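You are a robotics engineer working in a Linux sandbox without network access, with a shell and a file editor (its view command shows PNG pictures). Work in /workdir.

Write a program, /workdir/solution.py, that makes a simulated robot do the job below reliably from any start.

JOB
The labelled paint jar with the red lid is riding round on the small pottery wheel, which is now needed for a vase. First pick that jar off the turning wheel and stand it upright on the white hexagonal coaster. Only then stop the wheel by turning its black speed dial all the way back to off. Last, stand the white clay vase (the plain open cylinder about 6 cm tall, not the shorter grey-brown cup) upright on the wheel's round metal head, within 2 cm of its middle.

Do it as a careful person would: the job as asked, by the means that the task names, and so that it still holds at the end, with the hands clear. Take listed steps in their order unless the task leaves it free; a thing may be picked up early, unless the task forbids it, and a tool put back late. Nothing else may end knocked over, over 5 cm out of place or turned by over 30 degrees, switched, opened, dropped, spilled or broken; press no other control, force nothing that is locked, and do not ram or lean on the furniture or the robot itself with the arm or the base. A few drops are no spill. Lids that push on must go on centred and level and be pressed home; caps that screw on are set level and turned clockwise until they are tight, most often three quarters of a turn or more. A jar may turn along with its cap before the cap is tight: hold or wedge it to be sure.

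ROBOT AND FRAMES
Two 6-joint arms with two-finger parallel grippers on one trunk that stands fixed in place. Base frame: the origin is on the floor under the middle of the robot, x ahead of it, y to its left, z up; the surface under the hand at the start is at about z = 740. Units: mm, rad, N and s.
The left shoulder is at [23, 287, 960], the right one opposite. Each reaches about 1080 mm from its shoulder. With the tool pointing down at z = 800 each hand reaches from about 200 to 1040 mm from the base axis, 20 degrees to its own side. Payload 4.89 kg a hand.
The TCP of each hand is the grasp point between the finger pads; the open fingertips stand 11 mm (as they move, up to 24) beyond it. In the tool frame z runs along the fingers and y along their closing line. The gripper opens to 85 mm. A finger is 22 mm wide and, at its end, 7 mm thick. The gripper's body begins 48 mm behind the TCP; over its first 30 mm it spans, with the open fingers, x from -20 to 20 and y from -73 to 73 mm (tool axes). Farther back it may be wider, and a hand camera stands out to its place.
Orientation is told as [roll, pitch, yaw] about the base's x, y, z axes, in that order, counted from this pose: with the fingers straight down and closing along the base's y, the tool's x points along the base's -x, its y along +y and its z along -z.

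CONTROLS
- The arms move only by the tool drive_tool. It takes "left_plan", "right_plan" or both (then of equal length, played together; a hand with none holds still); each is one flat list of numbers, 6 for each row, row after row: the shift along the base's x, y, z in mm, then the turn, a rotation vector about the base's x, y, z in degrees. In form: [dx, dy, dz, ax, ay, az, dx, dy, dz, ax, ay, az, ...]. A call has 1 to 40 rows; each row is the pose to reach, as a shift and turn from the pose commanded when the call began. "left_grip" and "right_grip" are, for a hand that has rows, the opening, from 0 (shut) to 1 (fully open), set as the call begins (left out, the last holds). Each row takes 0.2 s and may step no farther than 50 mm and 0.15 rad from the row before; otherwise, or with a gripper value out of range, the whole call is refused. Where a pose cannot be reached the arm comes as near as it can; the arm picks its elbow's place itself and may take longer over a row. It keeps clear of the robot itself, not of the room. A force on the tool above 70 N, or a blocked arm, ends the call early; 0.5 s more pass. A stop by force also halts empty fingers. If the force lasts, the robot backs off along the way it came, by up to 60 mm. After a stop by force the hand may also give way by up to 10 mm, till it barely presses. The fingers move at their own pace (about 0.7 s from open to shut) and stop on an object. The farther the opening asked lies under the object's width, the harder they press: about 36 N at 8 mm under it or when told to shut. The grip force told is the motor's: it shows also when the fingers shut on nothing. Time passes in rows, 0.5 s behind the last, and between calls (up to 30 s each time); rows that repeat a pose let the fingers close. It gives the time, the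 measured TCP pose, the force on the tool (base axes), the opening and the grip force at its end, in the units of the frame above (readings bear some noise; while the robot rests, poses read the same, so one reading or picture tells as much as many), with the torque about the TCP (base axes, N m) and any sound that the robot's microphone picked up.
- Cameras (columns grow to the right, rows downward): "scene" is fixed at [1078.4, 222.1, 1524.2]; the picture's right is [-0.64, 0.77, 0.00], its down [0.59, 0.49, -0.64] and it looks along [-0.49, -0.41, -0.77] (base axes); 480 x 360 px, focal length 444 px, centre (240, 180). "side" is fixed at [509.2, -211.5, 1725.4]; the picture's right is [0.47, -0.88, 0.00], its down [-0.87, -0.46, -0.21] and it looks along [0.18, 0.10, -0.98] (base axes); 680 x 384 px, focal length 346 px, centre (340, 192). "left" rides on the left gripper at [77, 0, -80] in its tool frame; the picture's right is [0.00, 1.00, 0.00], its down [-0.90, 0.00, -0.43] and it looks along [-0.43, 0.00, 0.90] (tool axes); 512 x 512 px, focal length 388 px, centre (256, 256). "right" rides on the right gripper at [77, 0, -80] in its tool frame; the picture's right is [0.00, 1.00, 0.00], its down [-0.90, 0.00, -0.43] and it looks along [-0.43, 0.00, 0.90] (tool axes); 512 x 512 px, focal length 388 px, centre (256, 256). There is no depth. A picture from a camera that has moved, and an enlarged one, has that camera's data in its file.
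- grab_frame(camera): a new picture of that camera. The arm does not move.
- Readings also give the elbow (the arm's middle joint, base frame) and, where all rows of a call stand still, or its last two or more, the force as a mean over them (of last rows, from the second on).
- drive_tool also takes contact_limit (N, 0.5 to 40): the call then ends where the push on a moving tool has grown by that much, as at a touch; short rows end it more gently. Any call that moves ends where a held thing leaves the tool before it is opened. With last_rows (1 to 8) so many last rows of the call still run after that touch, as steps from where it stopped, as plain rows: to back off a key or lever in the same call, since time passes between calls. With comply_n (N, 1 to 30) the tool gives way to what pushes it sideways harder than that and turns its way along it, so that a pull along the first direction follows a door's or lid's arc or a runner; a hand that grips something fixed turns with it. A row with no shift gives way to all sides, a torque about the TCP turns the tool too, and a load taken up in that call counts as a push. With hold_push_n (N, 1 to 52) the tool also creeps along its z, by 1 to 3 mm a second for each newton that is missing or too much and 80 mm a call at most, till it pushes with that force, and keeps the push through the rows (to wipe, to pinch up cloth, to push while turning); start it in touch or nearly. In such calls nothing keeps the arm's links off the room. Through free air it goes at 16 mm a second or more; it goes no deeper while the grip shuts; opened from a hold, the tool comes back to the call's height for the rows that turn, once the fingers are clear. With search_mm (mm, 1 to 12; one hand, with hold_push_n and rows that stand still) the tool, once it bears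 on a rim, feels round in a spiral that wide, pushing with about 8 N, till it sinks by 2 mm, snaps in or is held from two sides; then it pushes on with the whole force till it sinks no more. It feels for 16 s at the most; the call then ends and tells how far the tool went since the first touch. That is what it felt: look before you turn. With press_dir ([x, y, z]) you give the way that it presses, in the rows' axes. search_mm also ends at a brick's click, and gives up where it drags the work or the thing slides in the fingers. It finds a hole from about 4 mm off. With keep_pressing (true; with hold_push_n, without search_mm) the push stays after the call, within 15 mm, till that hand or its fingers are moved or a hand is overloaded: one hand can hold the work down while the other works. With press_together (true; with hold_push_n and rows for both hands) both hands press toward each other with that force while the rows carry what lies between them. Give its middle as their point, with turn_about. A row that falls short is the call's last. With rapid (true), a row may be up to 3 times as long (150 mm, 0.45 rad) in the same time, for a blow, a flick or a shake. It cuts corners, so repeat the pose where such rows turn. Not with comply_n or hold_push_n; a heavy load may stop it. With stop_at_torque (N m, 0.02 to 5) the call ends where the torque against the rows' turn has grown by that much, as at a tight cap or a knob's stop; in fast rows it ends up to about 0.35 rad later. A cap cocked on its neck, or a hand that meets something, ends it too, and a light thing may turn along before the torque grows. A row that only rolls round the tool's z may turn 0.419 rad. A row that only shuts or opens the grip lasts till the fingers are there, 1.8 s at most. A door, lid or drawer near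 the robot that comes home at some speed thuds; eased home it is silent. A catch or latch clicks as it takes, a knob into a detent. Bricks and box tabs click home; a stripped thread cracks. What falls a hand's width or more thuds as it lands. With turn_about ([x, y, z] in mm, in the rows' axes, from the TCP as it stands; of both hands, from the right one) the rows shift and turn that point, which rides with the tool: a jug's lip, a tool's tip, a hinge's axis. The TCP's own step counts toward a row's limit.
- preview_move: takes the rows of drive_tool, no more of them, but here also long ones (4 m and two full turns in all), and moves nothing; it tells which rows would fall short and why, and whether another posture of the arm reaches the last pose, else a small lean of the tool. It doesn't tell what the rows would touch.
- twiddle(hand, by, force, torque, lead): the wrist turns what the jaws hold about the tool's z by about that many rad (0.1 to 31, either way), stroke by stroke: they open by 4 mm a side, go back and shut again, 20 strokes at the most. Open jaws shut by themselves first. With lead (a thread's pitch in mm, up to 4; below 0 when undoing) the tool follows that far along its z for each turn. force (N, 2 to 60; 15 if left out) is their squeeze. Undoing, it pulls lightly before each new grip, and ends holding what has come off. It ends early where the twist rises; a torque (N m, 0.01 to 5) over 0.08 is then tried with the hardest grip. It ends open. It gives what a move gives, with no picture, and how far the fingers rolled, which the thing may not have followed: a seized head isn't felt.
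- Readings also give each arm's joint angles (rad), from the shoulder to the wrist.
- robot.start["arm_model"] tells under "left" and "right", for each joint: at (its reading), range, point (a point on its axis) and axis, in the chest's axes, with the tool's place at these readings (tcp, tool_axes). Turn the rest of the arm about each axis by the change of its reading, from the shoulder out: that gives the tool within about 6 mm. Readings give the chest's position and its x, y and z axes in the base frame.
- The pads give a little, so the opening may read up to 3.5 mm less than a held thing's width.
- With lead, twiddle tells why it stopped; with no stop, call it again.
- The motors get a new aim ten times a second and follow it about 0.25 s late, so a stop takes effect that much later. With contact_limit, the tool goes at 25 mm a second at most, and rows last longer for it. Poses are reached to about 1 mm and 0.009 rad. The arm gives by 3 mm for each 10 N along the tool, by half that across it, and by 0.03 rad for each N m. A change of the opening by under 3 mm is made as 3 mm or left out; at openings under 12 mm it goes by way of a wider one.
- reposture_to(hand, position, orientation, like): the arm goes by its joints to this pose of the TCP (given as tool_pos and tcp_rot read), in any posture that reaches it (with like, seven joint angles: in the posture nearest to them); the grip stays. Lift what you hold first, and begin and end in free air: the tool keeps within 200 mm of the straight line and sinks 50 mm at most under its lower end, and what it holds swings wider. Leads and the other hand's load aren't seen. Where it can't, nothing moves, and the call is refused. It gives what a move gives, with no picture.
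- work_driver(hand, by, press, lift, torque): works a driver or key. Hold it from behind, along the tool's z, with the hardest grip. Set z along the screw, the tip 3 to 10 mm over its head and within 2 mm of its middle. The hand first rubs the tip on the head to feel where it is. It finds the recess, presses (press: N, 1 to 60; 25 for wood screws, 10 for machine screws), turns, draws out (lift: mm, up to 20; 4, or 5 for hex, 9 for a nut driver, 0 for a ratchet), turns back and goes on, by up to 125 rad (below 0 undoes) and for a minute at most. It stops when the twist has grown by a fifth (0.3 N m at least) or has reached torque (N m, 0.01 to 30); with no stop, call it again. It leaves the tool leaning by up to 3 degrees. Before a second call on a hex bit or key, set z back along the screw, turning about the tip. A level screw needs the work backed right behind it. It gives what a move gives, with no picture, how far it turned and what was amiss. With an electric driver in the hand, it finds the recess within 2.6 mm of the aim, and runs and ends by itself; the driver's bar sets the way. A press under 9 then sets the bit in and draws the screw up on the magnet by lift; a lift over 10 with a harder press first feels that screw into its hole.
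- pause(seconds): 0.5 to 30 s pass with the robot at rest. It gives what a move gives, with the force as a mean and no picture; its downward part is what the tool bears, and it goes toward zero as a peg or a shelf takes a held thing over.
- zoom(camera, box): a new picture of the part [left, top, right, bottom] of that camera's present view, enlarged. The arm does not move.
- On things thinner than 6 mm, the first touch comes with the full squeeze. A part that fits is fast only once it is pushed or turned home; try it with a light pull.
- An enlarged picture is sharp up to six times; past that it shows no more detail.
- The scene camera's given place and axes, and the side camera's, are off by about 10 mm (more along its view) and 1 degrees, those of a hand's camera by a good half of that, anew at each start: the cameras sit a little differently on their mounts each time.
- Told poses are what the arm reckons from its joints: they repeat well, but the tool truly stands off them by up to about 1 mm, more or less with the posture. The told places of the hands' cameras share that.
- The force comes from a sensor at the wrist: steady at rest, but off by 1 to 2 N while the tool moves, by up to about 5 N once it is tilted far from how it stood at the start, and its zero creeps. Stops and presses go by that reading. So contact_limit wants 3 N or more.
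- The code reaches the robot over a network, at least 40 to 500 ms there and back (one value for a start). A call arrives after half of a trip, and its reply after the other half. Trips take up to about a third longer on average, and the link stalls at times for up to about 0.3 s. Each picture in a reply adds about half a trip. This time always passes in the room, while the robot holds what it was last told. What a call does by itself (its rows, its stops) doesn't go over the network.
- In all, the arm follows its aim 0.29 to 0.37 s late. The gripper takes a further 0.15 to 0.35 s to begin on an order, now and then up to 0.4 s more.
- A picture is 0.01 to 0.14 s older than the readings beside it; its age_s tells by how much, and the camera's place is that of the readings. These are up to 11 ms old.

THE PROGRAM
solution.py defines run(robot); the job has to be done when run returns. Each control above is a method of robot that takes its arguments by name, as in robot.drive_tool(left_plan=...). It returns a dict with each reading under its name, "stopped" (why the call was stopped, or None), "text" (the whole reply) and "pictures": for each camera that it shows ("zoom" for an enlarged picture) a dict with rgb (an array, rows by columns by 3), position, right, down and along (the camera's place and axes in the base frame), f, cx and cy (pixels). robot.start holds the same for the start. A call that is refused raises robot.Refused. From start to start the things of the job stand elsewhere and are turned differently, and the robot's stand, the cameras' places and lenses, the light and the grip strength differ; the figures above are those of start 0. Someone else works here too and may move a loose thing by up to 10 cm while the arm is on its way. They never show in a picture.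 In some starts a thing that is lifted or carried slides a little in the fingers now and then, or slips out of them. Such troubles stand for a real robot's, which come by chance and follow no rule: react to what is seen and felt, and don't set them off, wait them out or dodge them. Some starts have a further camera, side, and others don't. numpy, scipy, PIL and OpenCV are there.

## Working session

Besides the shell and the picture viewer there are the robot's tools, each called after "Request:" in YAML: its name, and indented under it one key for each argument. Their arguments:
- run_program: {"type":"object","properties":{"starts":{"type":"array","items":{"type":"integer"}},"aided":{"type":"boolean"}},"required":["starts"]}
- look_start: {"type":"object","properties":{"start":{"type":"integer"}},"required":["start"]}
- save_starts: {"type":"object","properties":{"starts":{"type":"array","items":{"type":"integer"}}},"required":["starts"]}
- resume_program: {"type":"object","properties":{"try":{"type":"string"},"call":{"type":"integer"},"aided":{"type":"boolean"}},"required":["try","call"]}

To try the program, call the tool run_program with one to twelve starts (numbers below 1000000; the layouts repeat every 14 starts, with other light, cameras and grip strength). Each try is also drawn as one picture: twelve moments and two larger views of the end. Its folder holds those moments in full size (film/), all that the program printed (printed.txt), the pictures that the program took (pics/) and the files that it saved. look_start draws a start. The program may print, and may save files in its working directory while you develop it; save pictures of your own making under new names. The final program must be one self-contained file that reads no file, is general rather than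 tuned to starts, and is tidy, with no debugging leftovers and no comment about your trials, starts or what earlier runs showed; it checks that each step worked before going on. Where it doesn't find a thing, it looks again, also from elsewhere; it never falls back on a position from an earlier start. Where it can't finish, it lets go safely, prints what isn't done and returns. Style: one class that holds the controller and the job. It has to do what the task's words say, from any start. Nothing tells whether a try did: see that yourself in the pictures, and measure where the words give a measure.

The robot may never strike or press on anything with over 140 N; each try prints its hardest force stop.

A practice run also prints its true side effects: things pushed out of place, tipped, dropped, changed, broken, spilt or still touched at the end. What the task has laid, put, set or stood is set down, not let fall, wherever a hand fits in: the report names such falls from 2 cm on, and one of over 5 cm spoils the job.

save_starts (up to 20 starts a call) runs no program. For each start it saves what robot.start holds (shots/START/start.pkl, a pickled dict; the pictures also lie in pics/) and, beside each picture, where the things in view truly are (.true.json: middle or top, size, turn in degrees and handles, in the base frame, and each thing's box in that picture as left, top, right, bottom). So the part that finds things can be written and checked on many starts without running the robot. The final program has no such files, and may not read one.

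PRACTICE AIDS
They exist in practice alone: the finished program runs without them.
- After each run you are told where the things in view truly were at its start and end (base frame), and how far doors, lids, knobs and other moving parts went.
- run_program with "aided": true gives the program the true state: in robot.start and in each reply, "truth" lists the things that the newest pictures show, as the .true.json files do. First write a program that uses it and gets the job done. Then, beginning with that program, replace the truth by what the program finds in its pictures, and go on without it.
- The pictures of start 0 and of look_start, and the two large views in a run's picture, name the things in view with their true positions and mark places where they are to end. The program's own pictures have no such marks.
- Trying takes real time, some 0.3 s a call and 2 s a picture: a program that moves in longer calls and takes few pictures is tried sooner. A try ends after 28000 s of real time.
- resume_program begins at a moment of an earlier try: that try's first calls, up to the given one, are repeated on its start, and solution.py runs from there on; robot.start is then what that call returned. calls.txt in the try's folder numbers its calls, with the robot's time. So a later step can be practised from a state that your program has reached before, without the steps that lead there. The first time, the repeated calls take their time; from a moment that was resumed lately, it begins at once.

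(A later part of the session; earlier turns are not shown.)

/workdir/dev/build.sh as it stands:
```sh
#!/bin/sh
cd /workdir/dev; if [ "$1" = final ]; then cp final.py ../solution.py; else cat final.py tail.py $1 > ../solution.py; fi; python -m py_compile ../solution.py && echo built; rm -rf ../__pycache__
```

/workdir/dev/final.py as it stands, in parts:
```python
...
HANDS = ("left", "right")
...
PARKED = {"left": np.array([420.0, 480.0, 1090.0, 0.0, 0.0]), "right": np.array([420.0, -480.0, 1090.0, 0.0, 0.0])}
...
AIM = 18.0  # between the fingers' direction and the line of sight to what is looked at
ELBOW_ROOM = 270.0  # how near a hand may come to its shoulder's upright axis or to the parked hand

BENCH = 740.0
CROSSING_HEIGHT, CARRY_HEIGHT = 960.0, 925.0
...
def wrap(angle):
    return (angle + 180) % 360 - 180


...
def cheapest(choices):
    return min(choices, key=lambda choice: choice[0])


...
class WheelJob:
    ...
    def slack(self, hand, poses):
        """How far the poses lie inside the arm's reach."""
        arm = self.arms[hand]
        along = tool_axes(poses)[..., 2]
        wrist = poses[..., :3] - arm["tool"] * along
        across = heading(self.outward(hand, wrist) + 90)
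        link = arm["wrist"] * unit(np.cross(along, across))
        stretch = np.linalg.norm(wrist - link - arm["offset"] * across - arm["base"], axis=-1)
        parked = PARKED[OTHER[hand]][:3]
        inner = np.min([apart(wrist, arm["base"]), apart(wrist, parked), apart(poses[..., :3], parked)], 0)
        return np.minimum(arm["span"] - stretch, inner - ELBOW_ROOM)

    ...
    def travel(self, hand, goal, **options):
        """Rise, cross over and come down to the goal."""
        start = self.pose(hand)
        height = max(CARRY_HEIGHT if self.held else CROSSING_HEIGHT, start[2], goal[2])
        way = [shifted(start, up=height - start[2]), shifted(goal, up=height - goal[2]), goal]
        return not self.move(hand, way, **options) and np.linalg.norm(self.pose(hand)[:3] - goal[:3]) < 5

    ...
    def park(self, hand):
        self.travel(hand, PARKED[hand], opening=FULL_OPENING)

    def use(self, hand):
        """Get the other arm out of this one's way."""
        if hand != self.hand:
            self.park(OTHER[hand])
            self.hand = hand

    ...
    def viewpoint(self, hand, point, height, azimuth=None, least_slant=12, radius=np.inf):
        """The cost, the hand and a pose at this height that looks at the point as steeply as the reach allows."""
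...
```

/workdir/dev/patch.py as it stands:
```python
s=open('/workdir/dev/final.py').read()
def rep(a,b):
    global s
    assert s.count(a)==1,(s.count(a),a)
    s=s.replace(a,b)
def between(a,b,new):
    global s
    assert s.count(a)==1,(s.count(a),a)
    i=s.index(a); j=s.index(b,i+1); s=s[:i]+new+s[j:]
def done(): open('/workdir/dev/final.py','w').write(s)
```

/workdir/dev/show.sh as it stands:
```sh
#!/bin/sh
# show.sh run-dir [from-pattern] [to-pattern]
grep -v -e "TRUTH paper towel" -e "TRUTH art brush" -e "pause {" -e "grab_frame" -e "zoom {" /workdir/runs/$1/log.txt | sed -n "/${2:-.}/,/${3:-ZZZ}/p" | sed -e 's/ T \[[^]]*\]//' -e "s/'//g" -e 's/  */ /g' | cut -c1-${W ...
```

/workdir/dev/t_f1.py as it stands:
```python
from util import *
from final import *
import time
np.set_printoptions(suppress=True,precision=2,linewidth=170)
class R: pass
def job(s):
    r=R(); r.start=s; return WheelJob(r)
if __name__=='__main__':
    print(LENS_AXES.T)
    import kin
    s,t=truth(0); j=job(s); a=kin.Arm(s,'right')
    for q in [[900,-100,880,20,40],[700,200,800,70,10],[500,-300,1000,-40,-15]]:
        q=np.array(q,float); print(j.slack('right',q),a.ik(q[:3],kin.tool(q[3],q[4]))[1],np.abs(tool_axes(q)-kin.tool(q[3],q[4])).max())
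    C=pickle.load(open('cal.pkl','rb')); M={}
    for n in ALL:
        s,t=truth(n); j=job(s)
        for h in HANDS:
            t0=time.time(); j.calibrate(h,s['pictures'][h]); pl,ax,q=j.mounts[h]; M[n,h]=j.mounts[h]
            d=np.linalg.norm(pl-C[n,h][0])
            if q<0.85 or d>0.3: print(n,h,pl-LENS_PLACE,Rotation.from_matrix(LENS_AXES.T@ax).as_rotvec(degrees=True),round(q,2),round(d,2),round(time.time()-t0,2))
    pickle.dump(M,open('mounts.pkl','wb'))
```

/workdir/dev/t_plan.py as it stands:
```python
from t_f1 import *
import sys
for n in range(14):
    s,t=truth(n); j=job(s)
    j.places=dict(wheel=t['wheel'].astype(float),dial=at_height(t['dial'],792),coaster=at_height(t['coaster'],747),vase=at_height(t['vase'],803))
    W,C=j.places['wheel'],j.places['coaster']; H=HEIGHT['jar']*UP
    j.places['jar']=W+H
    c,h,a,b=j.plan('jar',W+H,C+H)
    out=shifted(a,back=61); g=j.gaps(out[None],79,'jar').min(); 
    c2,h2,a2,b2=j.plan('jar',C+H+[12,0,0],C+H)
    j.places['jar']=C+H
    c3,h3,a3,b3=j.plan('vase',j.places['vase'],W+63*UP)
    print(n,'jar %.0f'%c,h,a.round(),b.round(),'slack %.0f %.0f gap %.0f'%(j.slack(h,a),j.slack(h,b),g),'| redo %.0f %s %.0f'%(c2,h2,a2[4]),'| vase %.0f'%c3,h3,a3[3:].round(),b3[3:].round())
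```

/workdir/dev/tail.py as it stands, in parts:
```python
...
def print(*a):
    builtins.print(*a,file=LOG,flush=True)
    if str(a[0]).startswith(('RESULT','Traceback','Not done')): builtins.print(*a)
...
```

```bash
cd /workdir; W=170 sh dev/show.sh 026_start44 'F:XXX' >/dev/null; awk '/INJECT vase/{n=1} n' runs/026_start44/log.txt | grep -v -e "pause {" -e grab_frame | sed -e 's/ T \[[^]]*\]//' -e 's/  */ /g' -e "s/'//g" | awk '/^stand_up/{m++} m>=1&&m<=2' | cut -c1-170 | head -60; awk '/INJECT vase/{n=1} n' runs/026_start44/log.txt | grep -v -e "pause {" -e grab_frame | sed -e 's/ T \[[^]]*\]//' -e 's/  */ /g' -e "s/'//g" | awk '/^stand_up/{m++} m<1' | cut -c1-130 | head -70
```

```text
stand_up vase [332. 570.9 765.1] [-0.9 -0.4 0. ]
free_spot vase
 #207 t=487.2 l rows=38 {left_grip: 1.0} -> [ 10.8 326.3 1000.8 58.6 42.5] F [-1.4 1.5 1.4] open 85.2 0.0 
 #210 t=489.6 l rows=35 {left_grip: 1.0} -> [ 10.8 326.2 1000.7 58.6 42.5] F [-1.5 1.6 1.3] open 85.2 0.1 
 #213 t=492.1 l rows=35 {left_grip: 1.0} -> [ 10.8 326.2 1000.7 58.6 42.5] F [-1.6 1.7 1.2] open 85.2 0.1 
 #216 t=494.6 l rows=33 {left_grip: 1.0} -> [ 10.8 326.2 1000.7 58.6 42.5] F [-1.5 1.6 1.2] open 85.2 0.1 
 #219 t=497.1 l rows=29 {left_grip: 1.0} -> [ 10.8 326.2 1000.7 58.6 42.5] F [-1.7 1.8 1.5] open 85.2 0.0 
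 = free_spot [480.7 579.3 803. ]
 #222 t=499.6 l rows=34 {} -> [ 10.8 326.2 1000.7 58.6 42.5] F [-1.4 1.6 1.2] open 85.2 0.1 
 #223 t=500.7 l rows=31 {left_grip: 1.0} -> [ 10.8 326.2 1000.7 58.6 42.5] F [-1.2 1.9 1.4] open 85.2 0.1 
 search vase z 803 [(0.65, [464.5, 602.7]), (0.33, [430.9, 654.5])] err [132.5 31.7]
find_fallen vase [332. 570.9 789.1]
 body vase [59] 0.86 [316. 554.9 771.5] -150 0.0 err [-16. -16.1 8.5]
 #226 t=504.9 l rows=26 {left_grip: 1.0} -> [ 10.8 326.2 1000.7 58.6 42.5] F [-1.4 1.5 1.5] open 85.2 0.0 
 #229 t=507.4 l rows=6 {left_grip: 1.0} -> [ 10.8 326.2 1000.7 58.6 42.5] F [-1.2 1.5 1.4] open 85.2 0.1 
 body vase [60, 61, 59] 0.88 [325.6 564.5 766.7] -150 0.0 err [-6.4 -6.5 3.7]
 body vase [60, 61, 59] 0.92 [318.4 555.5 773.9] -146 0.18279304936883162 err [-13.6 -15.5 10.9]
 body vase [60, 61, 59] 0.92 [315.2 553.1 776.3] -146 0.18279304936883164 err [-16.8 -17.9 13.3]
 body vase [60, 61, 59] 0.91 [316.4 553.1 775.1] -147 0.19613694783861257 err [-15.6 -17.9 12.1]
 = find_fallen (array([316.4, 553.1, 775.1]), array([-0.8, -0.5, 0. ]))
stand_up vase [316.4 553.1 775.1] [-0.8 -0.5 0. ]
free_spot vase
 #232 t=515.3 l rows=38 {left_grip: 1.0} -> [ 10.8 326.2 1000.7 58.6 42.5] F [-1.5 1.7 1.2] open 85.2 0.0 
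 #235 t=517.9 l rows=35 {left_grip: 1.0} -> [ 10.8 326.2 1000.7 58.6 42.5] F [-1.6 1.6 1. ] open 85.2 0.1 
 #238 t=520.4 l rows=35 {left_grip: 1.0} -> [ 10.8 326.2 1000.7 58.6 42.5] F [-1.5 1.7 0.8] open 85.2 0.1 
 #241 t=522.9 l rows=33 {left_grip: 1.0} -> [ 10.8 326.2 1000.7 58.6 42.5] F [-1.5 1.8 0.8] open 85.2 0.1 
 #244 t=525.4 l rows=29 {left_grip: 1.0} -> [ 10.8 326.2 1000.7 58.6 42.5] F [-1.7 2. 1.3] open 85.2 0.1 
 = free_spot [480.7 579.3 803. ]
 #247 t=528.0 l rows=32 {} -> [ 10.8 326.2 1000.7 58.6 42.5] F [-1.1 2.1 1.1] open 85.2 0.2 
 #248 t=529.0 l rows=31 {left_grip: 1.0} -> [ 10.8 326.2 1000.7 58.6 42.5] F [-1.6 1.6 1. ] open 85.2 0.0 
 search vase z 803 [(0.65, [464.9, 603.1]), (0.34, [431.2, 654.9])] err [132.9 32.1]
find_fallen vase [316.4 553.1 799.1]
 body vase [67] 0.89 [316.4 557.1 771.5] -150 0.0 err [-15.6 -13.9 8.5]
 #251 t=533.2 l rows=26 {left_grip: 1.0} -> [ 10.8 326.2 1000.7 58.6 42.5] F [-1.5 1.3 1.1] open 85.2 0.1 
 #254 t=535.7 l rows=6 {left_grip: 1.0} -> [ 10.8 326.2 1000.7 58.6 42.5] F [-1.5 1.9 1.2] open 85.2 0.0 
 body vase [68, 69, 67] 0.88 [330.8 571.5 761.9] -150 0.0 err [-1.2 0.5 -1.1]
 body vase [68, 69, 67] 0.9 [336.2 573.3 761.9] -146 0.0 err [ 4.2 2.3 -1.1]
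 body vase [68, 69, 67] 0.91 [335.4 570.1 764.3] -148 0.1424001891059506 err [ 3.4 -0.9 1.3]
 body vase [68, 69, 67] 0.91 [335. 568.1 764.3] -149 0.15277459827221176 err [ 3. -2.9 1.3]
 = find_fallen (array([335. , 568.1, 764.3]), array([-0.9, -0.5, 0. ]))
INJECT vase 99 of 214
 #161 t=389.2 l rows=9 {} -> [587.3 594.5 924.4 28. 0.1] F [-0.1 0.4 -0.3] open 46.0 41.4 
 TRUTH dry clay vase [587. 595. 915.] tilt 0 now None
 #162 t=390.8 l rows=4 {left_grip: 0.62} -> [646.2 586.4 925.2 26.9 0. ] F [-0.6 0.7 0.1] open 52.4 0.0 
 TRUTH dry clay vase [334. 573. 769.] tilt 77 now None
 #163 t=392.8 l rows=3 {left_grip: 0.0} -> [646.2 586.4 925.4 26.9 0. ] F [-0.5 0.7 0.1] open 0.0 34.0 
 TRUTH dry clay vase [332. 571. 763.] tilt 89 now None
let_go
 #164 t=395.3 l rows=3 {left_grip: 1.0} -> [646.2 586.4 925.4 26.9 0. ] F [-0.6 0.6 0.4] open 85.2 0.1 
 #165 t=397.9 l rows=9 {} -> [610.8 568.4 995.5 26.9 0. ] F [-0.3 -0.1 0.2] open 85.2 0.0 
 #166 t=399.9 l rows=6 {left_grip: 1.0} -> [ 667.4 597.5 1024.7 28.3 -6.1] F [-0.1 0.3 0.8] open 85.2 0.0 
 search vase z 849 [(0.52, [609.2, 564.0]), (0.52, [641.2, 623.2])] err [277.2 -7. ]
find_fallen vase [646.2 586.4 905. ]
 body vase [40] 0.65 [594.2 566.4 817.5] -180 -1.0 err [262.2 -4.6 54.5]
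 #169 t=407.5 l rows=17 {left_grip: 1.0} -> [639.3 489.2 999.7 119.7 21.8] F [-0.5 0.4 0.6] open 85.2 0.0 
 #172 t=413.3 l rows=18 {left_grip: 1.0} -> [ 504.4 565.8 1000.6 0.2 22.1] F [-0.3 1. 0.9] open 85.2 0.0 
 body vase [41, 42] 0.42 [618.2 571.2 822.3] -30 0.0 err [286.2 0.2 59.3]
 #175 t=417.9 l rows=9 {left_grip: 1.0} -> [ 555.6 537.1 1030.8 28.8 39.3] F [-2.1 1.6 0.9] open 85.2 0.1 
 search vase z 849 [(0.66, [615.5, 590.2]), (0.47, [624.1, 551.6])] err [283.5 19.2]
find_fallen vase [646.2 586.4 905. ]
 body vase [43] 0.66 [646.2 566.4 873.5] 90 0.0 err [314.2 -4.6 110.5]
 #178 t=424.5 l rows=13 {left_grip: 1.0} -> [646.1 523.9 998.9 89.9 22. ] F [-0.7 0.6 1.6] open 85.2 0.0 
 #181 t=432.0 l rows=26 {left_grip: 1.0} -> [631.3 607. 999.8 -69.9 21.8] F [-0.3 0.9 0.4] open 85.2 0.0 
 body vase [44, 45] 0.48 [641.4 547.2 859.1] -180 -1.0 err [309.4 -23.8 96.1]
park left
 #184 t=438.0 l rows=16 {left_grip: 1.0} -> [ 420.1 479.2 1089.7 -0.2 0.2] F [0.2 0.8 0. ] open 85.2 0.1 
 search vase z 849 [(0.69, [609.3, 499.2]), (0.66, [629.2, 557.8]), (0.62, [956.7, 388.4])] err [277.3 -71.8]
 search vase z 803 [(0.68, [279.0, 578.5]), (0.68, [736.5, 133.0]), (0.58, [165.5, 567.5])] err [-53. 7.5]
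 #189 t=444.8 l rows=10 {left_grip: 1.0} -> [ 593.1 492.9 1030. 22.2 3. ] F [0.2 0.3 0.6] open 85.2 0.0 
 search vase z 803 [(0.7, [651.8, 423.7]), (0.58, [686.8, 667.0])] err [ 319.8 -147.3]
find_fallen vase [609.3 499.2 849. ]
 body vase [48] 0.54 [629.3 563.2 817.5] -60 0.0 err [297.3 -7.8 54.5]
 #192 t=452.0 l rows=16 {left_grip: 1.0} -> [ 584.5 641.4 1000.2 -60. 21.8] F [0.1 0.1 0.7] open 85.2 0.0 
 #195 t=459.5 l rows=26 {left_grip: 1.0} -> [674. 484.7 999.3 120.1 22.3] F [-0.2 0.2 0.1] open 85.2 0.0 
 body vase [49, 50] 0.49 [643.7 558.4 831.9] 105 0.0 err [311.7 -12.6 68.9]
 #198 t=465.2 l rows=15 {left_grip: 1.0} -> [ 280. 579.8 1030.8 65.6 -6.1] F [0.3 0.3 0.1] open 85.2 0.0 
 search vase z 803 [(0.35, [337.8, 556.7]), (0.2, [275.1, 661.8])] err [ 5.8 -14.3]
find_fallen vase [279. 578.5 803. ]
 body vase [51] 0.99 [331. 570.5 771.5] -150 0.0 err [-1. -0.5 8.5]
 #201 t=472.4 l rows=16 {left_grip: 1.0} -> [442.1 506.4 999.7 150. 21.9] F [ 0.1 -0.4 0.7] open 85.2 0.2 
 #204 t=479.4 l rows=32 {left_grip: 1.0} -> [ 11.8 325. 1000.1 58.6 42.5] F [-1.3 1.6 1.5] open 85.2 0.0 
 body vase [52, 53, 51] 0.9 [331. 570.5 761.9] -150 0.0 err [-1. -0.5 -1.1]
 body vase [52, 53, 51] 0.91 [332.8 570.5 765.5] -150 0.0 err [ 0.8 -0.5 2.5]
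 body vase [52, 53, 51] 0.91 [332. 571.3 764.7] -153 0.0 err [0. 0.3 1.7]
 body vase [52, 53, 51] 0.92 [332. 570.9 765.1] -154 0.05351326290776695 err [ 0. -0.1 2.1]
 = find_fallen (array([332. , 570.9, 765.1]), array([-0.9, -0.4, 0. ]))
```

```bash
cd /workdir/dev; cat > p9.py <<'EOF'
from patch import *
rep('''        return np.minimum(arm["span"] - stretch, inner - ELBOW_ROOM)''','''        return np.min([arm["span"] - stretch, inner - ELBOW_ROOM, wrist[..., 0] - CHEST_FRONT], 0)''')
rep('''or to the parked hand
''','''or to the parked hand
CHEST_FRONT = 170.0
''')
done()
EOF
python p9.py; python t_plan.py | cut -c1-170 | sed -n '3p;6,7p'; cat > exp28.py <<'EOF'

def run(robot):
    j=WheelJob(robot); rng=np.random.default_rng(int(robot.start['left_tool_pos'][0]*10)); bad=0; n=0
    for k in range(260):
        pt=np.array([rng.uniform(250,700),rng.uniform(-450,850),770.])
        cost,hand,pose=cheapest(j.viewpoint(h,pt,1030,azimuth=rng.uniform(-180,180),least_slant=rng.choice([12,40])) for h in HANDS)
        if np.isinf(cost) or np.hypot(*pose[:2])>800 or pose[0]>700: continue
        j.use(hand); a=j.pose(hand); n+=1
        if not j.travel(hand,pose) or abs(wrap(j.pose(hand)[3]-pose[3]))>3:
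            bad+=1; print('FAIL',hand,a,'->',pose,'at',j.pose(hand),'slack',j.slack(hand,j.pose(hand)),j.state['stopped'],j.state[hand+'_joint angles'],j.state['text'][:150].replace('\n',' '))
            j.park(hand)
            if np.linalg.norm(j.pose(hand)[:3]-PARKED[hand][:3])>10: print('STUCK',j.pose(hand)); break
    print('RESULT',n,bad)
EOF
sh build.sh exp28.py
```

```text
2 jar 99 left [700. 580. 876.  26.  40.] [324. 312. 781.  61.  40.] slack 238 38 gap 21 | redo 107 left 40 | vase 12 left [30.  0.] [26.  0.]
5 jar 98 left [750. 580. 876.  24.  40.] [370. 382. 781.  68.  40.] slack 286 42 gap 21 | redo 105 left 40 | vase 14 left [87.  0.] [24.  0.]
6 jar 98 left [700. 630. 876.  30.  40.] [377. 395. 781.  65.  40.] slack 252 32 gap 21 | redo 104 left 40 | vase 12 left [24.  0.] [30.  0.]
built
```

Request:
run_program:
  starts: [44,45]

```text
start 44: the program ran to its end; ended at 1219 s after 282 calls; force stops 0; side effects: none; picture: runs/027_start44/film.png
truly, at the start (base frame, mm): red paint jar middle [685.0, 582.0, 872.0], turned 174.0 degrees; hexagonal clay coaster middle [324.0, 312.0, 743.0], turned -161.0 degrees; wheel speed dial middle [595.0, 580.0, 794.0], turned to 60.0 degrees (shut 0.0, open 120.0); dry clay vase middle [489.0, 608.0, 771.0], turned -36.0 degrees; top of the wheel head top [700.0, 580.0, 842.0], turned -176.0 degrees; red paint jar lid middle [685.0, 582.0, 899.0], turned 174.0 degrees; lump of soft clay middle [570.0, 34.0, 766.0]; clay roller middle [655.0, 30.0, 765.0], turned -90.0 degrees; kitchen scale tare button middle [534.0, 735.0, 759.0], slid to -0.0 (shut 0.0, open 2.0); canvas board middle [595.0, 30.0, 746.0], turned -90.0 degrees; wheel head middle [700.0, 580.0, 838.0],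 turned to 2793.5 degrees (shut 0.0, open 180.0); damp clay tile middle [553.0, 425.0, 752.0], turned -90.0 degrees; mini pottery wheel middle [671.0, 580.0, 787.0], turned -90.0 degrees; damp clay cup middle [640.0, 435.0, 774.0], turned -90.0 degrees; round clay coaster middle [550.0, 175.0, 743.0], turned -90.0 degrees; kitchen scale middle [620.0, 790.0, 749.0], turned -90.0 degrees
truly, at the end (base frame, mm): red paint jar middle [683.0, 588.0, 872.0], turned 145.0 degrees; hexagonal clay coaster middle [324.0, 312.0, 743.0], turned -161.0 degrees; wheel speed dial middle [595.0, 580.0, 794.0], turned to 60.0 degrees (shut 0.0, open 120.0); dry clay vase middle [489.0, 608.0, 771.0], turned -36.0 degrees; top of the wheel head top [700.0, 580.0, 842.0], turned 155.0 degrees; round clay coaster middle [550.0, 175.0, 743.0], turned -90.0 degrees; clay pinch bowl middle [617.0, -488.0, 751.0], turned -90.0 degrees; clay stopper middle [611.0, -527.0, 748.0], turned -90.0 degrees; clay chiminea middle [665.0, -415.0, 792.0], turned -106.0 degrees; sanding sponge middle [593.0, -328.0, 753.0]; damp clay tile middle [553.0, 425.0, 752.0], turned -90.0 degrees; tall clay pot middle [672.0, -510.0, 761.0], turned -90.0 degrees; ware board middle [595.0, 355.0, 744.0], turned -90.0 degrees; lump of soft clay middle [570.0, 34.0, 766.0]; clay ball middle [623.0, -615.0, 749.0], turned -90.0 degrees; clay ball middle [631.0, -610.0, 749.0], turned -90.0 degrees
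truly, parts that move: wheel speed dial turns from 0 (shut) to 120 (open) degrees: 60 at the start, 60 to 60 on the way, 60 at the end; kitchen scale tare button slides from 0 (shut) to 2 (open) mm: -0 at the start, -0 to -0 on the way, -0 at the end; wheel head turns from 0 (shut) to 180 (open) degrees: 2793.5 at the start, 2793.5 to 437299 on the way, 437299 at the end; water sprayer trigger turns from 0 (shut) to 20 (open) degrees: -0 at the start, -0 to -0 on the way, -0 at the end; heat dial turns from 0 (shut) to 120 (open) degrees: 0 at the start, 0 to 0 on the way, 0 at the end
RESULT 214 1

start 45: the program ran to its end; ended at 1316 s after 306 calls; force stops 0; side effects: none; picture: runs/027_start45/film.png
truly, at the start (base frame, mm): red paint jar middle [970.0, 1.0, 872.0], turned 114.0 degrees; hexagonal clay coaster middle [792.0, 136.0, 743.0], turned 89.0 degrees; wheel speed dial middle [902.0, 60.0, 794.0], turned to 60.0 degrees (shut 0.0, open 120.0); dry clay vase middle [910.0, 416.0, 771.0], turned -16.0 degrees; top of the wheel head top [976.0, -14.0, 842.0], turned 124.0 degrees; round clay coaster middle [583.0, -195.0, 743.0], turned -135.0 degrees; unpainted clay star middle [723.0, -193.0, 752.0], turned -135.0 degrees; lump of soft clay middle [498.0, -308.0, 766.0]; clay roller middle [555.0, -371.0, 765.0], turned -135.0 degrees; damp clay bowl middle [772.0, -135.0, 762.0], turned -135.0 degrees; canvas board middle [513.0, -329.0, 746.0], turned -135.0 degrees; water bowl middle [714.0, -382.0, 768.0], turned -135.0 degrees; ware board middle [742.0, -99.0, 744.0], turned -135.0 degrees; water jug middle [856.0, -297.0, 812.0], turned 115.0 degrees; water sprayer trigger middle [944.0, -215.0, 920.0], turned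 to -0.0 degrees (shut 0.0, open 20.0); damp clay cup middle [831.0, -74.0, 774.0], turned -135.0 degrees
truly, at the end (base frame, mm): red paint jar middle [992.0, -4.0, 872.0], turned 21.0 degrees; hexagonal clay coaster middle [792.0, 136.0, 743.0], turned 89.0 degrees; wheel speed dial middle [902.0, 60.0, 794.0], turned to 60.0 degrees (shut 0.0, open 120.0); dry clay vase middle [910.0, 416.0, 771.0], turned -16.0 degrees; pink sponge middle [484.0, -576.0, 756.0]; emery cloth middle [383.0, -594.0, 743.0], its own corners [[366.0, -541.0, 755.0], [284.0, -561.0, 744.0], [456.0, -686.0, 745.0], [466.0, -629.0, 740.0]], 100% lying open; clay roller middle [555.0, -371.0, 765.0], turned -135.0 degrees; lump of soft clay middle [498.0, -308.0, 766.0]; care card middle [569.0, -513.0, 740.0], its own corners [[499.0, -490.0, 740.0], [582.0, -585.0, 740.0], [640.0, -536.0, 740.0], [556.0, -440.0, 740.0]], 100% lying open; sanding sponge middle [258.0, -580.0, 753.0]; canvas board middle [513.0, -329.0, 746.0], turned -135.0 degrees; rubber stamp middle [566.0, -643.0, 777.0], turned -125.0 degrees; wooden modelling spatula middle [635.0, -447.0, 742.0], turned -45.0 degrees; clay chiminea middle [248.0, -693.0, 792.0], turned -151.0 degrees; art brush middle [775.0, -554.0, 866.0], turned -117.0 degrees; ink pad middle [664.0, -586.0, 747.0], turned -135.0 degrees
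truly, parts that move: wheel speed dial turns from 0 (shut) to 120 (open) degrees: 60 at the start, 60 to 60 on the way, 60 at the end; water sprayer trigger turns from 0 (shut) to 20 (open) degrees: -0 at the start, -0 to -0 on the way, -0 at the end; wheel head turns from 0 (shut) to 180 (open) degrees: 64256.3 at the start, 64256.3 to 457200 on the way, 457200 at the end; kitchen scale tare button slides from 0 (shut) to 2 (open) mm: -0 at the start, -0 to -0 on the way, -0 at the end
RESULT 220 2
```

```bash
cd /workdir; cat runs/027_start4*/log.txt | cut -c1-330
```

```text
FAIL left [ 387.5  350.  1029.5  105.3   -5.9] -> [ 239.6 -249.7 1030.   -78.6   25. ] at [ 241.9 -240.3 1030.1  -75.7   24.4] slack 28.62300648141627 None [1.068, 0.284, 0.0, 1.7, 2.398, 1.468, -0.232] time_s: 500.1 left_tool_pos: [241.9, -240.3, 1030.1] left_tcp_rot: [0.0, -0.426, -1.321] left_ft_force: [-0.2, 0.6, 0.0] left_t
RESULT 214 1
FAIL left [ 557.1  158.5 1030.2  -64.2   -6. ] -> [ 211.3 -271.9 1030.   -66.1   15. ] at [ 239.9 -235.5 1029.5  -65.8   12.9] slack 33.671302562491064 None [1.101, 0.337, 0.0, 1.538, 2.1, 1.564, -0.047] time_s: 249.7 left_tool_pos: [239.9, -235.5, 1029.5] left_tcp_rot: [0.004, -0.225, -1.15] left_ft_force: [0.2, 0.1, -0.8] left
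FAIL right [ 338.9 -339.4 1029.9   59.    -6.2] -> [ 214.5  282.5 1030.    80.    37. ] at [ 227.5  217.4 1030.6   77.7   32.2] slack 29.99770756453003 None [1.049, 0.202, 0.0, 1.88, 2.625, 1.41, -0.264] time_s: 1044.8 left_tool_pos: [420.7, 479.8, 1089.5] left_tcp_rot: [0.003, -0.005, 0.002] left_ft_force: [-0.2, 0.4, -0.8] lef
RESULT 220 2
```

```bash
cd /workdir; for d in shots/*; do ls $d/pics | grep -q side.png || echo -n "$(basename $d) "; done; echo; ls shots | wc -l; sh dev/build.sh
```

```text
60
built
```

```bash
cd /workdir; for d in shots/*; do ls $d/pics | grep png | tr '\n' ' '; echo; done | sort | uniq -c; cat > dev/exp29.py <<'EOF'

_run=run
def run(robot):
    robot.start['pictures'].pop('side',None)
    _run(robot)
EOF
sh dev/build.sh exp29.py
```

```text
     60 000_left.png 000_right.png 000_scene.png 000_side.png 
built
```

Request:
run_program:
  starts: [56,57,58,59,60,61,62]
  aided: true

```text
start 56: the program ran to its end; ended at 196 s after 79 calls; force stops 0; side effects: none; picture: runs/028_start56/film.png
truly, at the start (base frame, mm): red paint jar middle [986.0, -143.0, 872.0], turned 53.0 degrees; hexagonal clay coaster middle [541.0, -193.0, 743.0], turned -72.0 degrees; wheel speed dial middle [902.0, -81.0, 794.0], turned to 60.0 degrees (shut 0.0, open 120.0); dry clay vase middle [713.0, -84.0, 771.0], turned -99.0 degrees; top of the wheel head top [976.0, -155.0, 842.0], turned 63.0 degrees; round clay coaster middle [584.0, -336.0, 743.0], turned -135.0 degrees; lump of soft clay middle [498.0, -449.0, 766.0]; clay roller middle [555.0, -513.0, 765.0], turned -135.0 degrees; unpainted clay star middle [723.0, -335.0, 752.0], turned -135.0 degrees; canvas board middle [513.0, -470.0, 746.0], turned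 -135.0 degrees; water bowl middle [714.0, -523.0, 768.0], turned -135.0 degrees; damp clay bowl middle [772.0, -277.0, 762.0], turned -135.0 degrees; ware board middle [743.0, -240.0, 744.0], turned -135.0 degrees; water jug middle [856.0, -438.0, 812.0], turned 115.0 degrees; wooden modelling spatula middle [635.0, -588.0, 742.0], turned -45.0 degrees; water sprayer trigger middle [944.0, -356.0, 920.0], turned to -0.0 degrees (shut 0.0, open 20.0)
truly, at the end (base frame, mm): red paint jar middle [538.0, -194.0, 777.0], turned -120.0 degrees; hexagonal clay coaster middle [541.0, -193.0, 743.0], turned -72.0 degrees; wheel speed dial middle [902.0, -81.0, 794.0], turned to 0.0 degrees (shut 0.0, open 120.0); dry clay vase middle [977.0, -154.0, 873.0], turned -108.0 degrees; top of the wheel head top [976.0, -155.0, 842.0], turned -124.0 degrees; lump of soft clay middle [498.0, -449.0, 766.0]; clay roller middle [555.0, -513.0, 765.0], turned -135.0 degrees; canvas board middle [513.0, -470.0, 746.0], turned -135.0 degrees; round clay coaster middle [584.0, -336.0, 743.0], turned -135.0 degrees; pink sponge middle [485.0, -718.0, 756.0]; red paint jar lid middle [537.0, -194.0, 804.0], turned -120.0 degrees; care card middle [569.0, -654.0, 740.0], its own corners [[499.0, -631.0, 740.0], [582.0, -727.0, 740.0], [640.0, -677.0, 740.0], [556.0, -581.0, 740.0]], 100% lying open; wooden modelling spatula middle [635.0, -588.0, 742.0], turned -45.0 degrees; emery cloth middle [383.0, -736.0, 743.0], its own corners [[366.0, -682.0, 755.0], [284.0, -702.0, 744.0], [456.0, -828.0, 745.0], [466.0, -771.0, 740.0]], 100% lying open; water bowl middle [714.0, -523.0, 768.0], turned -135.0 degrees; sanding sponge middle [258.0, -721.0, 753.0]
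truly, parts that move: wheel speed dial turns from 0 (shut) to 120 (open) degrees: 60 at the start, -0 to 61.1 on the way, 0 at the end; water sprayer trigger turns from 0 (shut) to 20 (open) degrees: -0 at the start, -0 to -0 on the way, -0 at the end; wheel head turns from 0 (shut) to 180 (open) degrees: 5594.3 at the start, 5594.3 to 49690.8 on the way, 49690.8 at the end; kitchen scale tare button slides from 0 (shut) to 2 (open) mm: -0 at the start, -0 to -0 on the way, -0 at the end

start 57: the program ran to its end; ended at 216 s after 89 calls; force stops 0; side effects: none; picture: runs/028_start57/film.png
truly, at the start (base frame, mm): red paint jar middle [1023.0, -39.0, 872.0], turned 42.0 degrees; hexagonal clay coaster middle [503.0, -34.0, 743.0], turned 120.0 degrees; wheel speed dial middle [937.0, 25.0, 794.0], turned to 60.0 degrees (shut 0.0, open 120.0); dry clay vase middle [970.0, 308.0, 771.0], turned 97.0 degrees; top of the wheel head top [1011.0, -49.0, 842.0], turned 52.0 degrees; lump of soft clay middle [533.0, -343.0, 766.0]; round clay coaster middle [619.0, -230.0, 743.0], turned -135.0 degrees; canvas board middle [548.0, -364.0, 746.0], turned -135.0 degrees; clay roller middle [590.0, -407.0, 765.0], turned -135.0 degrees; unpainted clay star middle [758.0, -229.0, 752.0], turned -135.0 degrees; ware board middle [778.0, -134.0, 744.0], turned -135.0 degrees
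truly, at the end (base frame, mm): red paint jar middle [500.0, -36.0, 777.0], turned -162.0 degrees; hexagonal clay coaster middle [503.0, -34.0, 743.0], turned 120.0 degrees; wheel speed dial middle [937.0, 25.0, 794.0], turned to 0.0 degrees (shut 0.0, open 120.0); dry clay vase middle [1011.0, -50.0, 873.0], turned 68.0 degrees; top of the wheel head top [1011.0, -49.0, 842.0], turned -38.0 degrees; lump of soft clay middle [533.0, -343.0, 766.0]; pink sponge middle [520.0, -612.0, 756.0]; clay roller middle [590.0, -407.0, 765.0], turned -135.0 degrees; emery cloth middle [418.0, -630.0, 743.0], its own corners [[401.0, -576.0, 755.0], [319.0, -596.0, 744.0], [492.0, -722.0, 745.0], [501.0, -665.0, 740.0]], 100% lying open; canvas board middle [548.0, -364.0, 746.0], turned -135.0 degrees; sanding sponge middle [294.0, -615.0, 753.0]; care card middle [605.0, -548.0, 740.0], its own corners [[534.0, -525.0, 740.0], [618.0, -621.0, 740.0], [675.0, -571.0, 740.0], [592.0, -475.0, 740.0]], 100% lying open; rubber stamp middle [601.0, -679.0, 777.0], turned -125.0 degrees; clay chiminea middle [283.0, -728.0, 792.0], turned -151.0 degrees; wooden modelling spatula middle [670.0, -482.0, 742.0], turned -45.0 degrees
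truly, parts that move: wheel speed dial turns from 0 (shut) to 120 (open) degrees: 60 at the start, -0 to 60.1 on the way, 0 at the end; kitchen scale tare button slides from 0 (shut) to 2 (open) mm: -0 at the start, -0 to -0 on the way, -0 at the end; wheel head turns from 0 (shut) to 180 (open) degrees: 9961.1 at the start, 9961.1 to 52297.1 on the way, 52297.1 at the end; water sprayer trigger turns from 0 (shut) to 20 (open) degrees: -0 at the start, -0 to -0 on the way, -0 at the end; heat dial turns from 0 (shut) to 120 (open) degrees: 0 at the start, 0 to 0 on the way, 0 at the end; power knob turns from 0 (shut) to 70 (open) degrees: 0 at the start, 0 to 0 on the way, 0 at the end

start 58: the program ran to its end; ended at 216 s after 83 calls; force stops 0; side effects: none; picture: runs/028_start58/film.png
truly, at the start (base frame, mm): red paint jar middle [688.0, 590.0, 872.0], turned 141.0 degrees; hexagonal clay coaster middle [324.0, 312.0, 743.0], turned -161.0 degrees; wheel speed dial middle [595.0, 580.0, 794.0], turned to 60.0 degrees (shut 0.0, open 120.0); dry clay vase middle [489.0, 608.0, 771.0], turned -36.0 degrees; top of the wheel head top [700.0, 580.0, 842.0], turned 151.0 degrees; red paint jar lid middle [688.0, 590.0, 899.0], turned 141.0 degrees; lump of soft clay middle [570.0, 34.0, 766.0]; damp clay tile middle [553.0, 425.0, 752.0], turned -90.0 degrees; kitchen scale tare button middle [534.0, 735.0, 759.0], slid to -0.0 (shut 0.0, open 2.0); wheel head middle [700.0, 580.0, 838.0], turned to 2761.1 degrees (shut 0.0, open 180.0); canvas board middle [595.0, 30.0, 746.0], turned -90.0 degrees; mini pottery wheel middle [671.0, 580.0, 787.0], turned -90.0 degrees; damp clay cup middle [640.0, 435.0, 774.0], turned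 -90.0 degrees; clay roller middle [655.0, 30.0, 765.0], turned -90.0 degrees; round clay coaster middle [550.0, 175.0, 743.0], turned -90.0 degrees; ware board middle [595.0, 355.0, 744.0], turned -90.0 degrees
truly, at the end (base frame, mm): red paint jar middle [323.0, 309.0, 777.0], turned -96.0 degrees; hexagonal clay coaster middle [324.0, 312.0, 743.0], turned -161.0 degrees; wheel speed dial middle [595.0, 580.0, 794.0], turned to 0.0 degrees (shut 0.0, open 120.0); dry clay vase middle [700.0, 580.0, 873.0], turned -62.0 degrees; top of the wheel head top [700.0, 580.0, 842.0], turned 158.0 degrees; red paint jar lid middle [323.0, 309.0, 804.0], turned -96.0 degrees; damp clay tile middle [553.0, 425.0, 752.0], turned -90.0 degrees; wheel head middle [700.0, 580.0, 838.0], turned to 53168.4 degrees (shut 0.0, open 180.0); damp clay cup middle [640.0, 435.0, 774.0], turned -90.0 degrees; clay pinch bowl middle [617.0, -488.0, 751.0], turned -90.0 degrees; clay stopper middle [611.0, -527.0, 748.0], turned -90.0 degrees; clay chiminea middle [665.0, -415.0, 792.0], turned -106.0 degrees; ware board middle [595.0, 355.0, 744.0], turned -90.0 degrees; sanding sponge middle [593.0, -328.0, 753.0]; mini pottery wheel middle [671.0, 580.0, 787.0], turned -90.0 degrees; tall clay pot middle [672.0, -510.0, 761.0], turned -90.0 degrees
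truly, parts that move: wheel speed dial turns from 0 (shut) to 120 (open) degrees: 60 at the start, -0 to 60 on the way, 0 at the end; kitchen scale tare button slides from 0 (shut) to 2 (open) mm: -0 at the start, -0 to -0 on the way, -0 at the end; wheel head turns from 0 (shut) to 180 (open) degrees: 2761.1 at the start, 2761.1 to 53168.4 on the way, 53168.4 at the end; water sprayer trigger turns from 0 (shut) to 20 (open) degrees: -0 at the start, -0 to -0 on the way, -0 at the end; heat dial turns from 0 (shut) to 120 (open) degrees: 0 at the start, 0 to 0 on the way, 0 at the end; power knob turns from 0 (shut) to 70 (open) degrees: 0 at the start, 0 to 0 on the way, 0 at the end

start 59: the program ran to its end; ended at 199 s after 83 calls; force stops 0; side effects: none; picture: runs/028_start59/film.png
truly, at the start (base frame, mm): red paint jar middle [991.0, -10.0, 872.0], turned 17.0 degrees; hexagonal clay coaster middle [792.0, 136.0, 743.0], turned 89.0 degrees; wheel speed dial middle [902.0, 60.0, 794.0], turned to 60.0 degrees (shut 0.0, open 120.0); dry clay vase middle [910.0, 416.0, 771.0], turned -16.0 degrees; top of the wheel head top [976.0, -14.0, 842.0], turned 27.0 degrees; round clay coaster middle [583.0, -195.0, 743.0], turned -135.0 degrees; lump of soft clay middle [498.0, -308.0, 766.0]; unpainted clay star middle [723.0, -193.0, 752.0], turned -135.0 degrees; canvas board middle [513.0, -329.0, 746.0], turned -135.0 degrees; clay roller middle [555.0, -371.0, 765.0], turned -135.0 degrees; ware board middle [742.0, -99.0, 744.0], turned -135.0 degrees; damp clay bowl middle [772.0, -135.0, 762.0], turned -135.0 degrees; damp clay tile middle [762.0, -20.0, 752.0], turned -135.0 degrees; damp clay cup middle [831.0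, -74.0, 774.0], turned -135.0 degrees; water bowl middle [714.0, -382.0, 768.0], turned -135.0 degrees; water sprayer trigger middle [944.0, -215.0, 920.0], turned to -0.0 degrees (shut 0.0, open 20.0)
truly, at the end (base frame, mm): red paint jar middle [789.0, 137.0, 777.0], turned -127.0 degrees; hexagonal clay coaster middle [792.0, 136.0, 743.0], turned 89.0 degrees; wheel speed dial middle [902.0, 60.0, 794.0], turned to 0.0 degrees (shut 0.0, open 120.0); dry clay vase middle [974.0, -12.0, 873.0], turned -37.0 degrees; top of the wheel head top [976.0, -14.0, 842.0], turned 63.0 degrees; pink sponge middle [484.0, -576.0, 756.0]; emery cloth middle [383.0, -594.0, 743.0], its own corners [[366.0, -541.0, 755.0], [284.0, -561.0, 744.0], [456.0, -686.0, 745.0], [466.0, -629.0, 740.0]], 100% lying open; clay roller middle [555.0, -371.0, 765.0], turned -135.0 degrees; lump of soft clay middle [498.0, -308.0, 766.0]; care card middle [569.0, -513.0, 740.0], its own corners [[499.0, -490.0, 740.0], [582.0, -585.0, 740.0], [640.0, -536.0, 740.0], [556.0, -440.0, 740.0]], 100% lying open; canvas board middle [513.0, -329.0, 746.0], turned -135.0 degrees; sanding sponge middle [258.0, -580.0, 753.0]; rubber stamp middle [566.0, -643.0, 777.0], turned -125.0 degrees; wooden modelling spatula middle [635.0, -447.0, 742.0], turned -45.0 degrees; clay chiminea middle [248.0, -693.0, 792.0], turned -151.0 degrees; art brush middle [775.0, -554.0, 866.0], turned -117.0 degrees
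truly, parts that move: wheel speed dial turns from 0 (shut) to 120 (open) degrees: 60 at the start, -0 to 60.3 on the way, 0 at the end; water sprayer trigger turns from 0 (shut) to 20 (open) degrees: -0 at the start, -0 to -0 on the way, -0 at the end; wheel head turns from 0 (shut) to 180 (open) degrees: 8787.5 at the start, 8787.5 to 48078 on the way, 48078 at the end; kitchen scale tare button slides from 0 (shut) to 2 (open) mm: -0 at the start, -0 to -0 on the way, -0 at the end

start 60: the program ran to its end; ended at 701 s after 306 calls; force stops 0; side effects: none; picture: runs/028_start60/film.png
truly, at the start (base frame, mm): red paint jar middle [991.0, -87.0, 872.0], turned -8.0 degrees; hexagonal clay coaster middle [761.0, 221.0, 743.0], turned -162.0 degrees; wheel speed dial middle [902.0, -10.0, 794.0], turned to 60.0 degrees (shut 0.0, open 120.0); dry clay vase middle [703.0, 82.0, 771.0], turned -149.0 degrees; top of the wheel head top [976.0, -85.0, 842.0], turned 2.0 degrees; round clay coaster middle [583.0, -265.0, 743.0], turned -135.0 degrees; lump of soft clay middle [498.0, -378.0, 766.0]; unpainted clay star middle [723.0, -264.0, 752.0], turned -135.0 degrees; clay roller middle [555.0, -442.0, 765.0], turned -135.0 degrees; damp clay bowl middle [772.0, -206.0, 762.0], turned -135.0 degrees; canvas board middle [513.0, -399.0, 746.0], turned -135.0 degrees; ware board middle [742.0, -170.0, 744.0], turned -135.0 degrees; water sprayer trigger middle [944.0, -286.0, 920.0], turned to -0.0 degrees (shut 0.0, open 20.0); water bowl middle [714.0, -452.0, 768.0], turned -135.0 degrees; water jug middle [856.0, -368.0, 812.0], turned 115.0 degrees; damp clay cup middle [831.0, -144.0, 774.0], turned -135.0 degrees
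truly, at the end (base frame, mm): red paint jar middle [759.0, 222.0, 777.0], turned 160.0 degrees; hexagonal clay coaster middle [761.0, 221.0, 743.0], turned -162.0 degrees; wheel speed dial middle [902.0, -10.0, 794.0], turned to 0.0 degrees (shut 0.0, open 120.0); dry clay vase middle [975.0, -84.0, 873.0], turned -166.0 degrees; top of the wheel head top [976.0, -85.0, 842.0], turned 77.0 degrees; lump of soft clay middle [498.0, -378.0, 766.0]; clay roller middle [555.0, -442.0, 765.0], turned -135.0 degrees; canvas board middle [513.0, -399.0, 746.0], turned -135.0 degrees; pink sponge middle [484.0, -647.0, 756.0]; care card middle [569.0, -583.0, 740.0], its own corners [[499.0, -560.0, 740.0], [582.0, -656.0, 740.0], [640.0, -606.0, 740.0], [556.0, -510.0, 740.0]], 100% lying open; emery cloth middle [383.0, -665.0, 743.0], its own corners [[366.0, -612.0, 755.0], [284.0, -631.0, 744.0], [456.0, -757.0, 745.0], [466.0, -700.0, 740.0]], 100% lying open; sanding sponge middle [258.0, -651.0, 753.0]; wooden modelling spatula middle [635.0, -517.0, 742.0], turned -45.0 degrees; rubber stamp middle [566.0, -714.0, 777.0], turned -125.0 degrees; art brush middle [775.0, -624.0, 866.0], turned -117.0 degrees; round clay coaster middle [583.0, -265.0, 743.0], turned -135.0 degrees
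truly, parts that move: wheel speed dial turns from 0 (shut) to 120 (open) degrees: 60 at the start, -0 to 60 on the way, 0 at the end; water sprayer trigger turns from 0 (shut) to 20 (open) degrees: -0 at the start, -0 to -0 on the way, -0 at the end; wheel head turns from 0 (shut) to 180 (open) degrees: 5425.1 at the start, 5425.1 to 228812 on the way, 228812 at the end; kitchen scale tare button slides from 0 (shut) to 2 (open) mm: -0 at the start, -0 to -0 on the way, -0 at the end; heat dial turns from 0 (shut) to 120 (open) degrees: 0 at the start, 0 to 0 on the way, 0 at the end; power knob turns from 0 (shut) to 70 (open) degrees: 0 at the start, 0 to 0 on the way, 0 at the end; dryer door turns from 0 (shut) to 115 (open) degrees: 0 at the start, 0 to 0 on the way, 0 at the end

start 61: the program ran to its end; ended at 314 s after 134 calls; force stops 0; side effects: none; picture: runs/028_start61/film.png
truly, at the start (base frame, mm): red paint jar middle [735.0, 582.0, 872.0], turned 174.0 degrees; hexagonal clay coaster middle [370.0, 382.0, 743.0], turned 152.0 degrees; wheel speed dial middle [645.0, 580.0, 794.0], turned to 60.0 degrees (shut 0.0, open 120.0); dry clay vase middle [319.0, 619.0, 771.0], turned -59.0 degrees; top of the wheel head top [750.0, 580.0, 842.0], turned -176.0 degrees; lump of soft clay middle [620.0, 34.0, 766.0]; red paint jar lid middle [735.0, 582.0, 899.0], turned 174.0 degrees; canvas board middle [645.0, 30.0, 746.0], turned -90.0 degrees; clay roller middle [705.0, 30.0, 765.0], turned -90.0 degrees; round clay coaster middle [600.0, 175.0, 743.0], turned -90.0 degrees; wheel head middle [750.0, 580.0, 838.0], turned to 2793.5 degrees (shut 0.0, open 180.0); damp clay tile middle [603.0, 425.0, 752.0], turned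 -90.0 degrees; damp clay cup middle [690.0, 435.0, 774.0], turned -90.0 degrees; mini pottery wheel middle [721.0, 580.0, 787.0], turned -90.0 degrees; kitchen scale tare button middle [584.0, 735.0, 759.0], slid to -0.0 (shut 0.0, open 2.0); wooden modelling spatula middle [815.0, 33.0, 742.0], turned 0.0 degrees
truly, at the end (base frame, mm): red paint jar middle [370.0, 380.0, 777.0], turned 53.0 degrees; hexagonal clay coaster middle [370.0, 382.0, 743.0], turned 152.0 degrees; wheel speed dial middle [645.0, 580.0, 794.0], turned to 0.0 degrees (shut 0.0, open 120.0); dry clay vase middle [749.0, 579.0, 873.0], turned -134.0 degrees; top of the wheel head top [750.0, 580.0, 842.0], turned -144.0 degrees; red paint jar lid middle [370.0, 380.0, 804.0], turned 53.0 degrees; damp clay tile middle [606.0, 413.0, 752.0], turned -80.0 degrees; clay pinch bowl middle [667.0, -488.0, 751.0], turned -90.0 degrees; damp clay cup middle [691.0, 435.0, 774.0], turned -90.0 degrees; clay stopper middle [661.0, -527.0, 748.0], turned -90.0 degrees; wheel head middle [750.0, 580.0, 838.0], turned to 93905.8 degrees (shut 0.0, open 180.0); ware board middle [646.0, 355.0, 744.0], turned -90.0 degrees; sanding sponge middle [643.0, -328.0, 753.0]; clay chiminea middle [715.0, -415.0, 792.0], turned -106.0 degrees; clay ball middle [673.0, -615.0, 749.0], turned -90.0 degrees; damp clay bowl middle [693.0, 350.0, 762.0], turned -90.0 degrees
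truly, parts that move: wheel speed dial turns from 0 (shut) to 120 (open) degrees: 60 at the start, -0 to 60.2 on the way, 0 at the end; wheel head turns from 0 (shut) to 180 (open) degrees: 2793.5 at the start, 2793.5 to 93906.2 on the way, 93905.8 at the end; kitchen scale tare button slides from 0 (shut) to 2 (open) mm: -0 at the start, -0 to -0 on the way, -0 at the end; water sprayer trigger turns from 0 (shut) to 20 (open) degrees: -0 at the start, -0 to -0 on the way, -0 at the end; heat dial turns from 0 (shut) to 120 (open) degrees: 0 at the start, 0 to 0 on the way, 0 at the end; power knob turns from 0 (shut) to 70 (open) degrees: 0 at the start, 0 to 0 on the way, 0 at the end; dryer door turns from 0 (shut) to 115 (open) degrees: 0 at the start, 0 to 0 on the way, 0 at the end; top drawer slides from 0 (shut) to 304 (open) mm: 0 at the start, 0 to 0 on the way, 0 at the end

start 62: the program ran to its end; ended at 287 s after 125 calls; force stops 0; side effects: jug was pushed out of place; picture: runs/028_start62/film.png
truly, at the start (base frame, mm): red paint jar middle [685.0, 636.0, 872.0], turned 159.0 degrees; hexagonal clay coaster middle [377.0, 395.0, 743.0], turned -98.0 degrees; wheel speed dial middle [595.0, 630.0, 794.0], turned to 60.0 degrees (shut 0.0, open 120.0); dry clay vase middle [499.0, 606.0, 771.0], turned -168.0 degrees; top of the wheel head top [700.0, 630.0, 842.0], turned 169.0 degrees; lump of soft clay middle [570.0, 85.0, 766.0]; clay roller middle [655.0, 80.0, 765.0], turned -90.0 degrees; canvas board middle [595.0, 80.0, 746.0], turned -90.0 degrees; round clay coaster middle [550.0, 225.0, 743.0], turned -90.0 degrees; wooden modelling spatula middle [765.0, 83.0, 742.0], turned 0.0 degrees; care card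 middle [765.0, -10.0, 740.0], its own corners [[699.0, -43.0, 740.0], [826.0, -52.0, 740.0], [831.0, 23.0, 740.0], [704.0, 32.0, 740.0]], 100% lying open; water bowl middle [775.0, 185.0, 768.0], turned -90.0 degrees; pink sponge middle [750.0, -115.0, 756.0]; red paint jar lid middle [685.0, 636.0, 899.0], turned 159.0 degrees; damp clay tile middle [553.0, 475.0, 752.0], turned -90.0 degrees; unpainted clay star middle [648.0, 324.0, 752.0], turned -90.0 degrees
truly, at the end (base frame, mm): red paint jar middle [377.0, 392.0, 777.0], turned 3.0 degrees; hexagonal clay coaster middle [377.0, 395.0, 743.0], turned -98.0 degrees; wheel speed dial middle [595.0, 630.0, 794.0], turned to 0.0 degrees (shut 0.0, open 120.0); dry clay vase middle [704.0, 631.0, 873.0], turned -171.0 degrees; top of the wheel head top [700.0, 630.0, 842.0], turned 129.0 degrees; red paint jar lid middle [376.0, 392.0, 804.0], turned 3.0 degrees; damp clay tile middle [553.0, 475.0, 752.0], turned -90.0 degrees; damp clay cup middle [640.0, 485.0, 774.0], turned -90.0 degrees; clay stopper middle [611.0, -477.0, 748.0], turned -90.0 degrees; ware board middle [595.0, 405.0, 744.0], turned -90.0 degrees; clay pinch bowl middle [617.0, -438.0, 751.0], turned -90.0 degrees; wheel head middle [700.0, 630.0, 838.0], turned to 86259.4 degrees (shut 0.0, open 180.0); damp clay bowl middle [642.0, 400.0, 762.0], turned -90.0 degrees; clay ball middle [623.0, -564.0, 749.0], turned -90.0 degrees; clay ball middle [631.0, -559.0, 749.0], turned -90.0 degrees; clay chiminea middle [665.0, -365.0, 792.0], turned -106.0 degrees
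truly, parts that move: wheel speed dial turns from 0 (shut) to 120 (open) degrees: 60 at the start, -0 to 60.6 on the way, 0 at the end; wheel head turns from 0 (shut) to 180 (open) degrees: 5209.1 at the start, 5209.1 to 86259.5 on the way, 86259.4 at the end; kitchen scale tare button slides from 0 (shut) to 2 (open) mm: -0 at the start, -0 to -0 on the way, -0 at the end; water sprayer trigger turns from 0 (shut) to 20 (open) degrees: -0 at the start, -0 to -0 on the way, -0 at the end; heat dial turns from 0 (shut) to 120 (open) degrees: 0 at the start, 0 to 0 on the way, 0 at the end; power knob turns from 0 (shut) to 70 (open) degrees: 0 at the start, 0 to 0 on the way, 0 at the end; dryer door turns from 0 (shut) to 115 (open) degrees: 0 at the start, 0 to 0 on the way, 0 at the end; upper dryer rack slides from 0 (shut) to 130 (open) mm: 0 at the start, 0 to 0 on the way, 0 at the end
```

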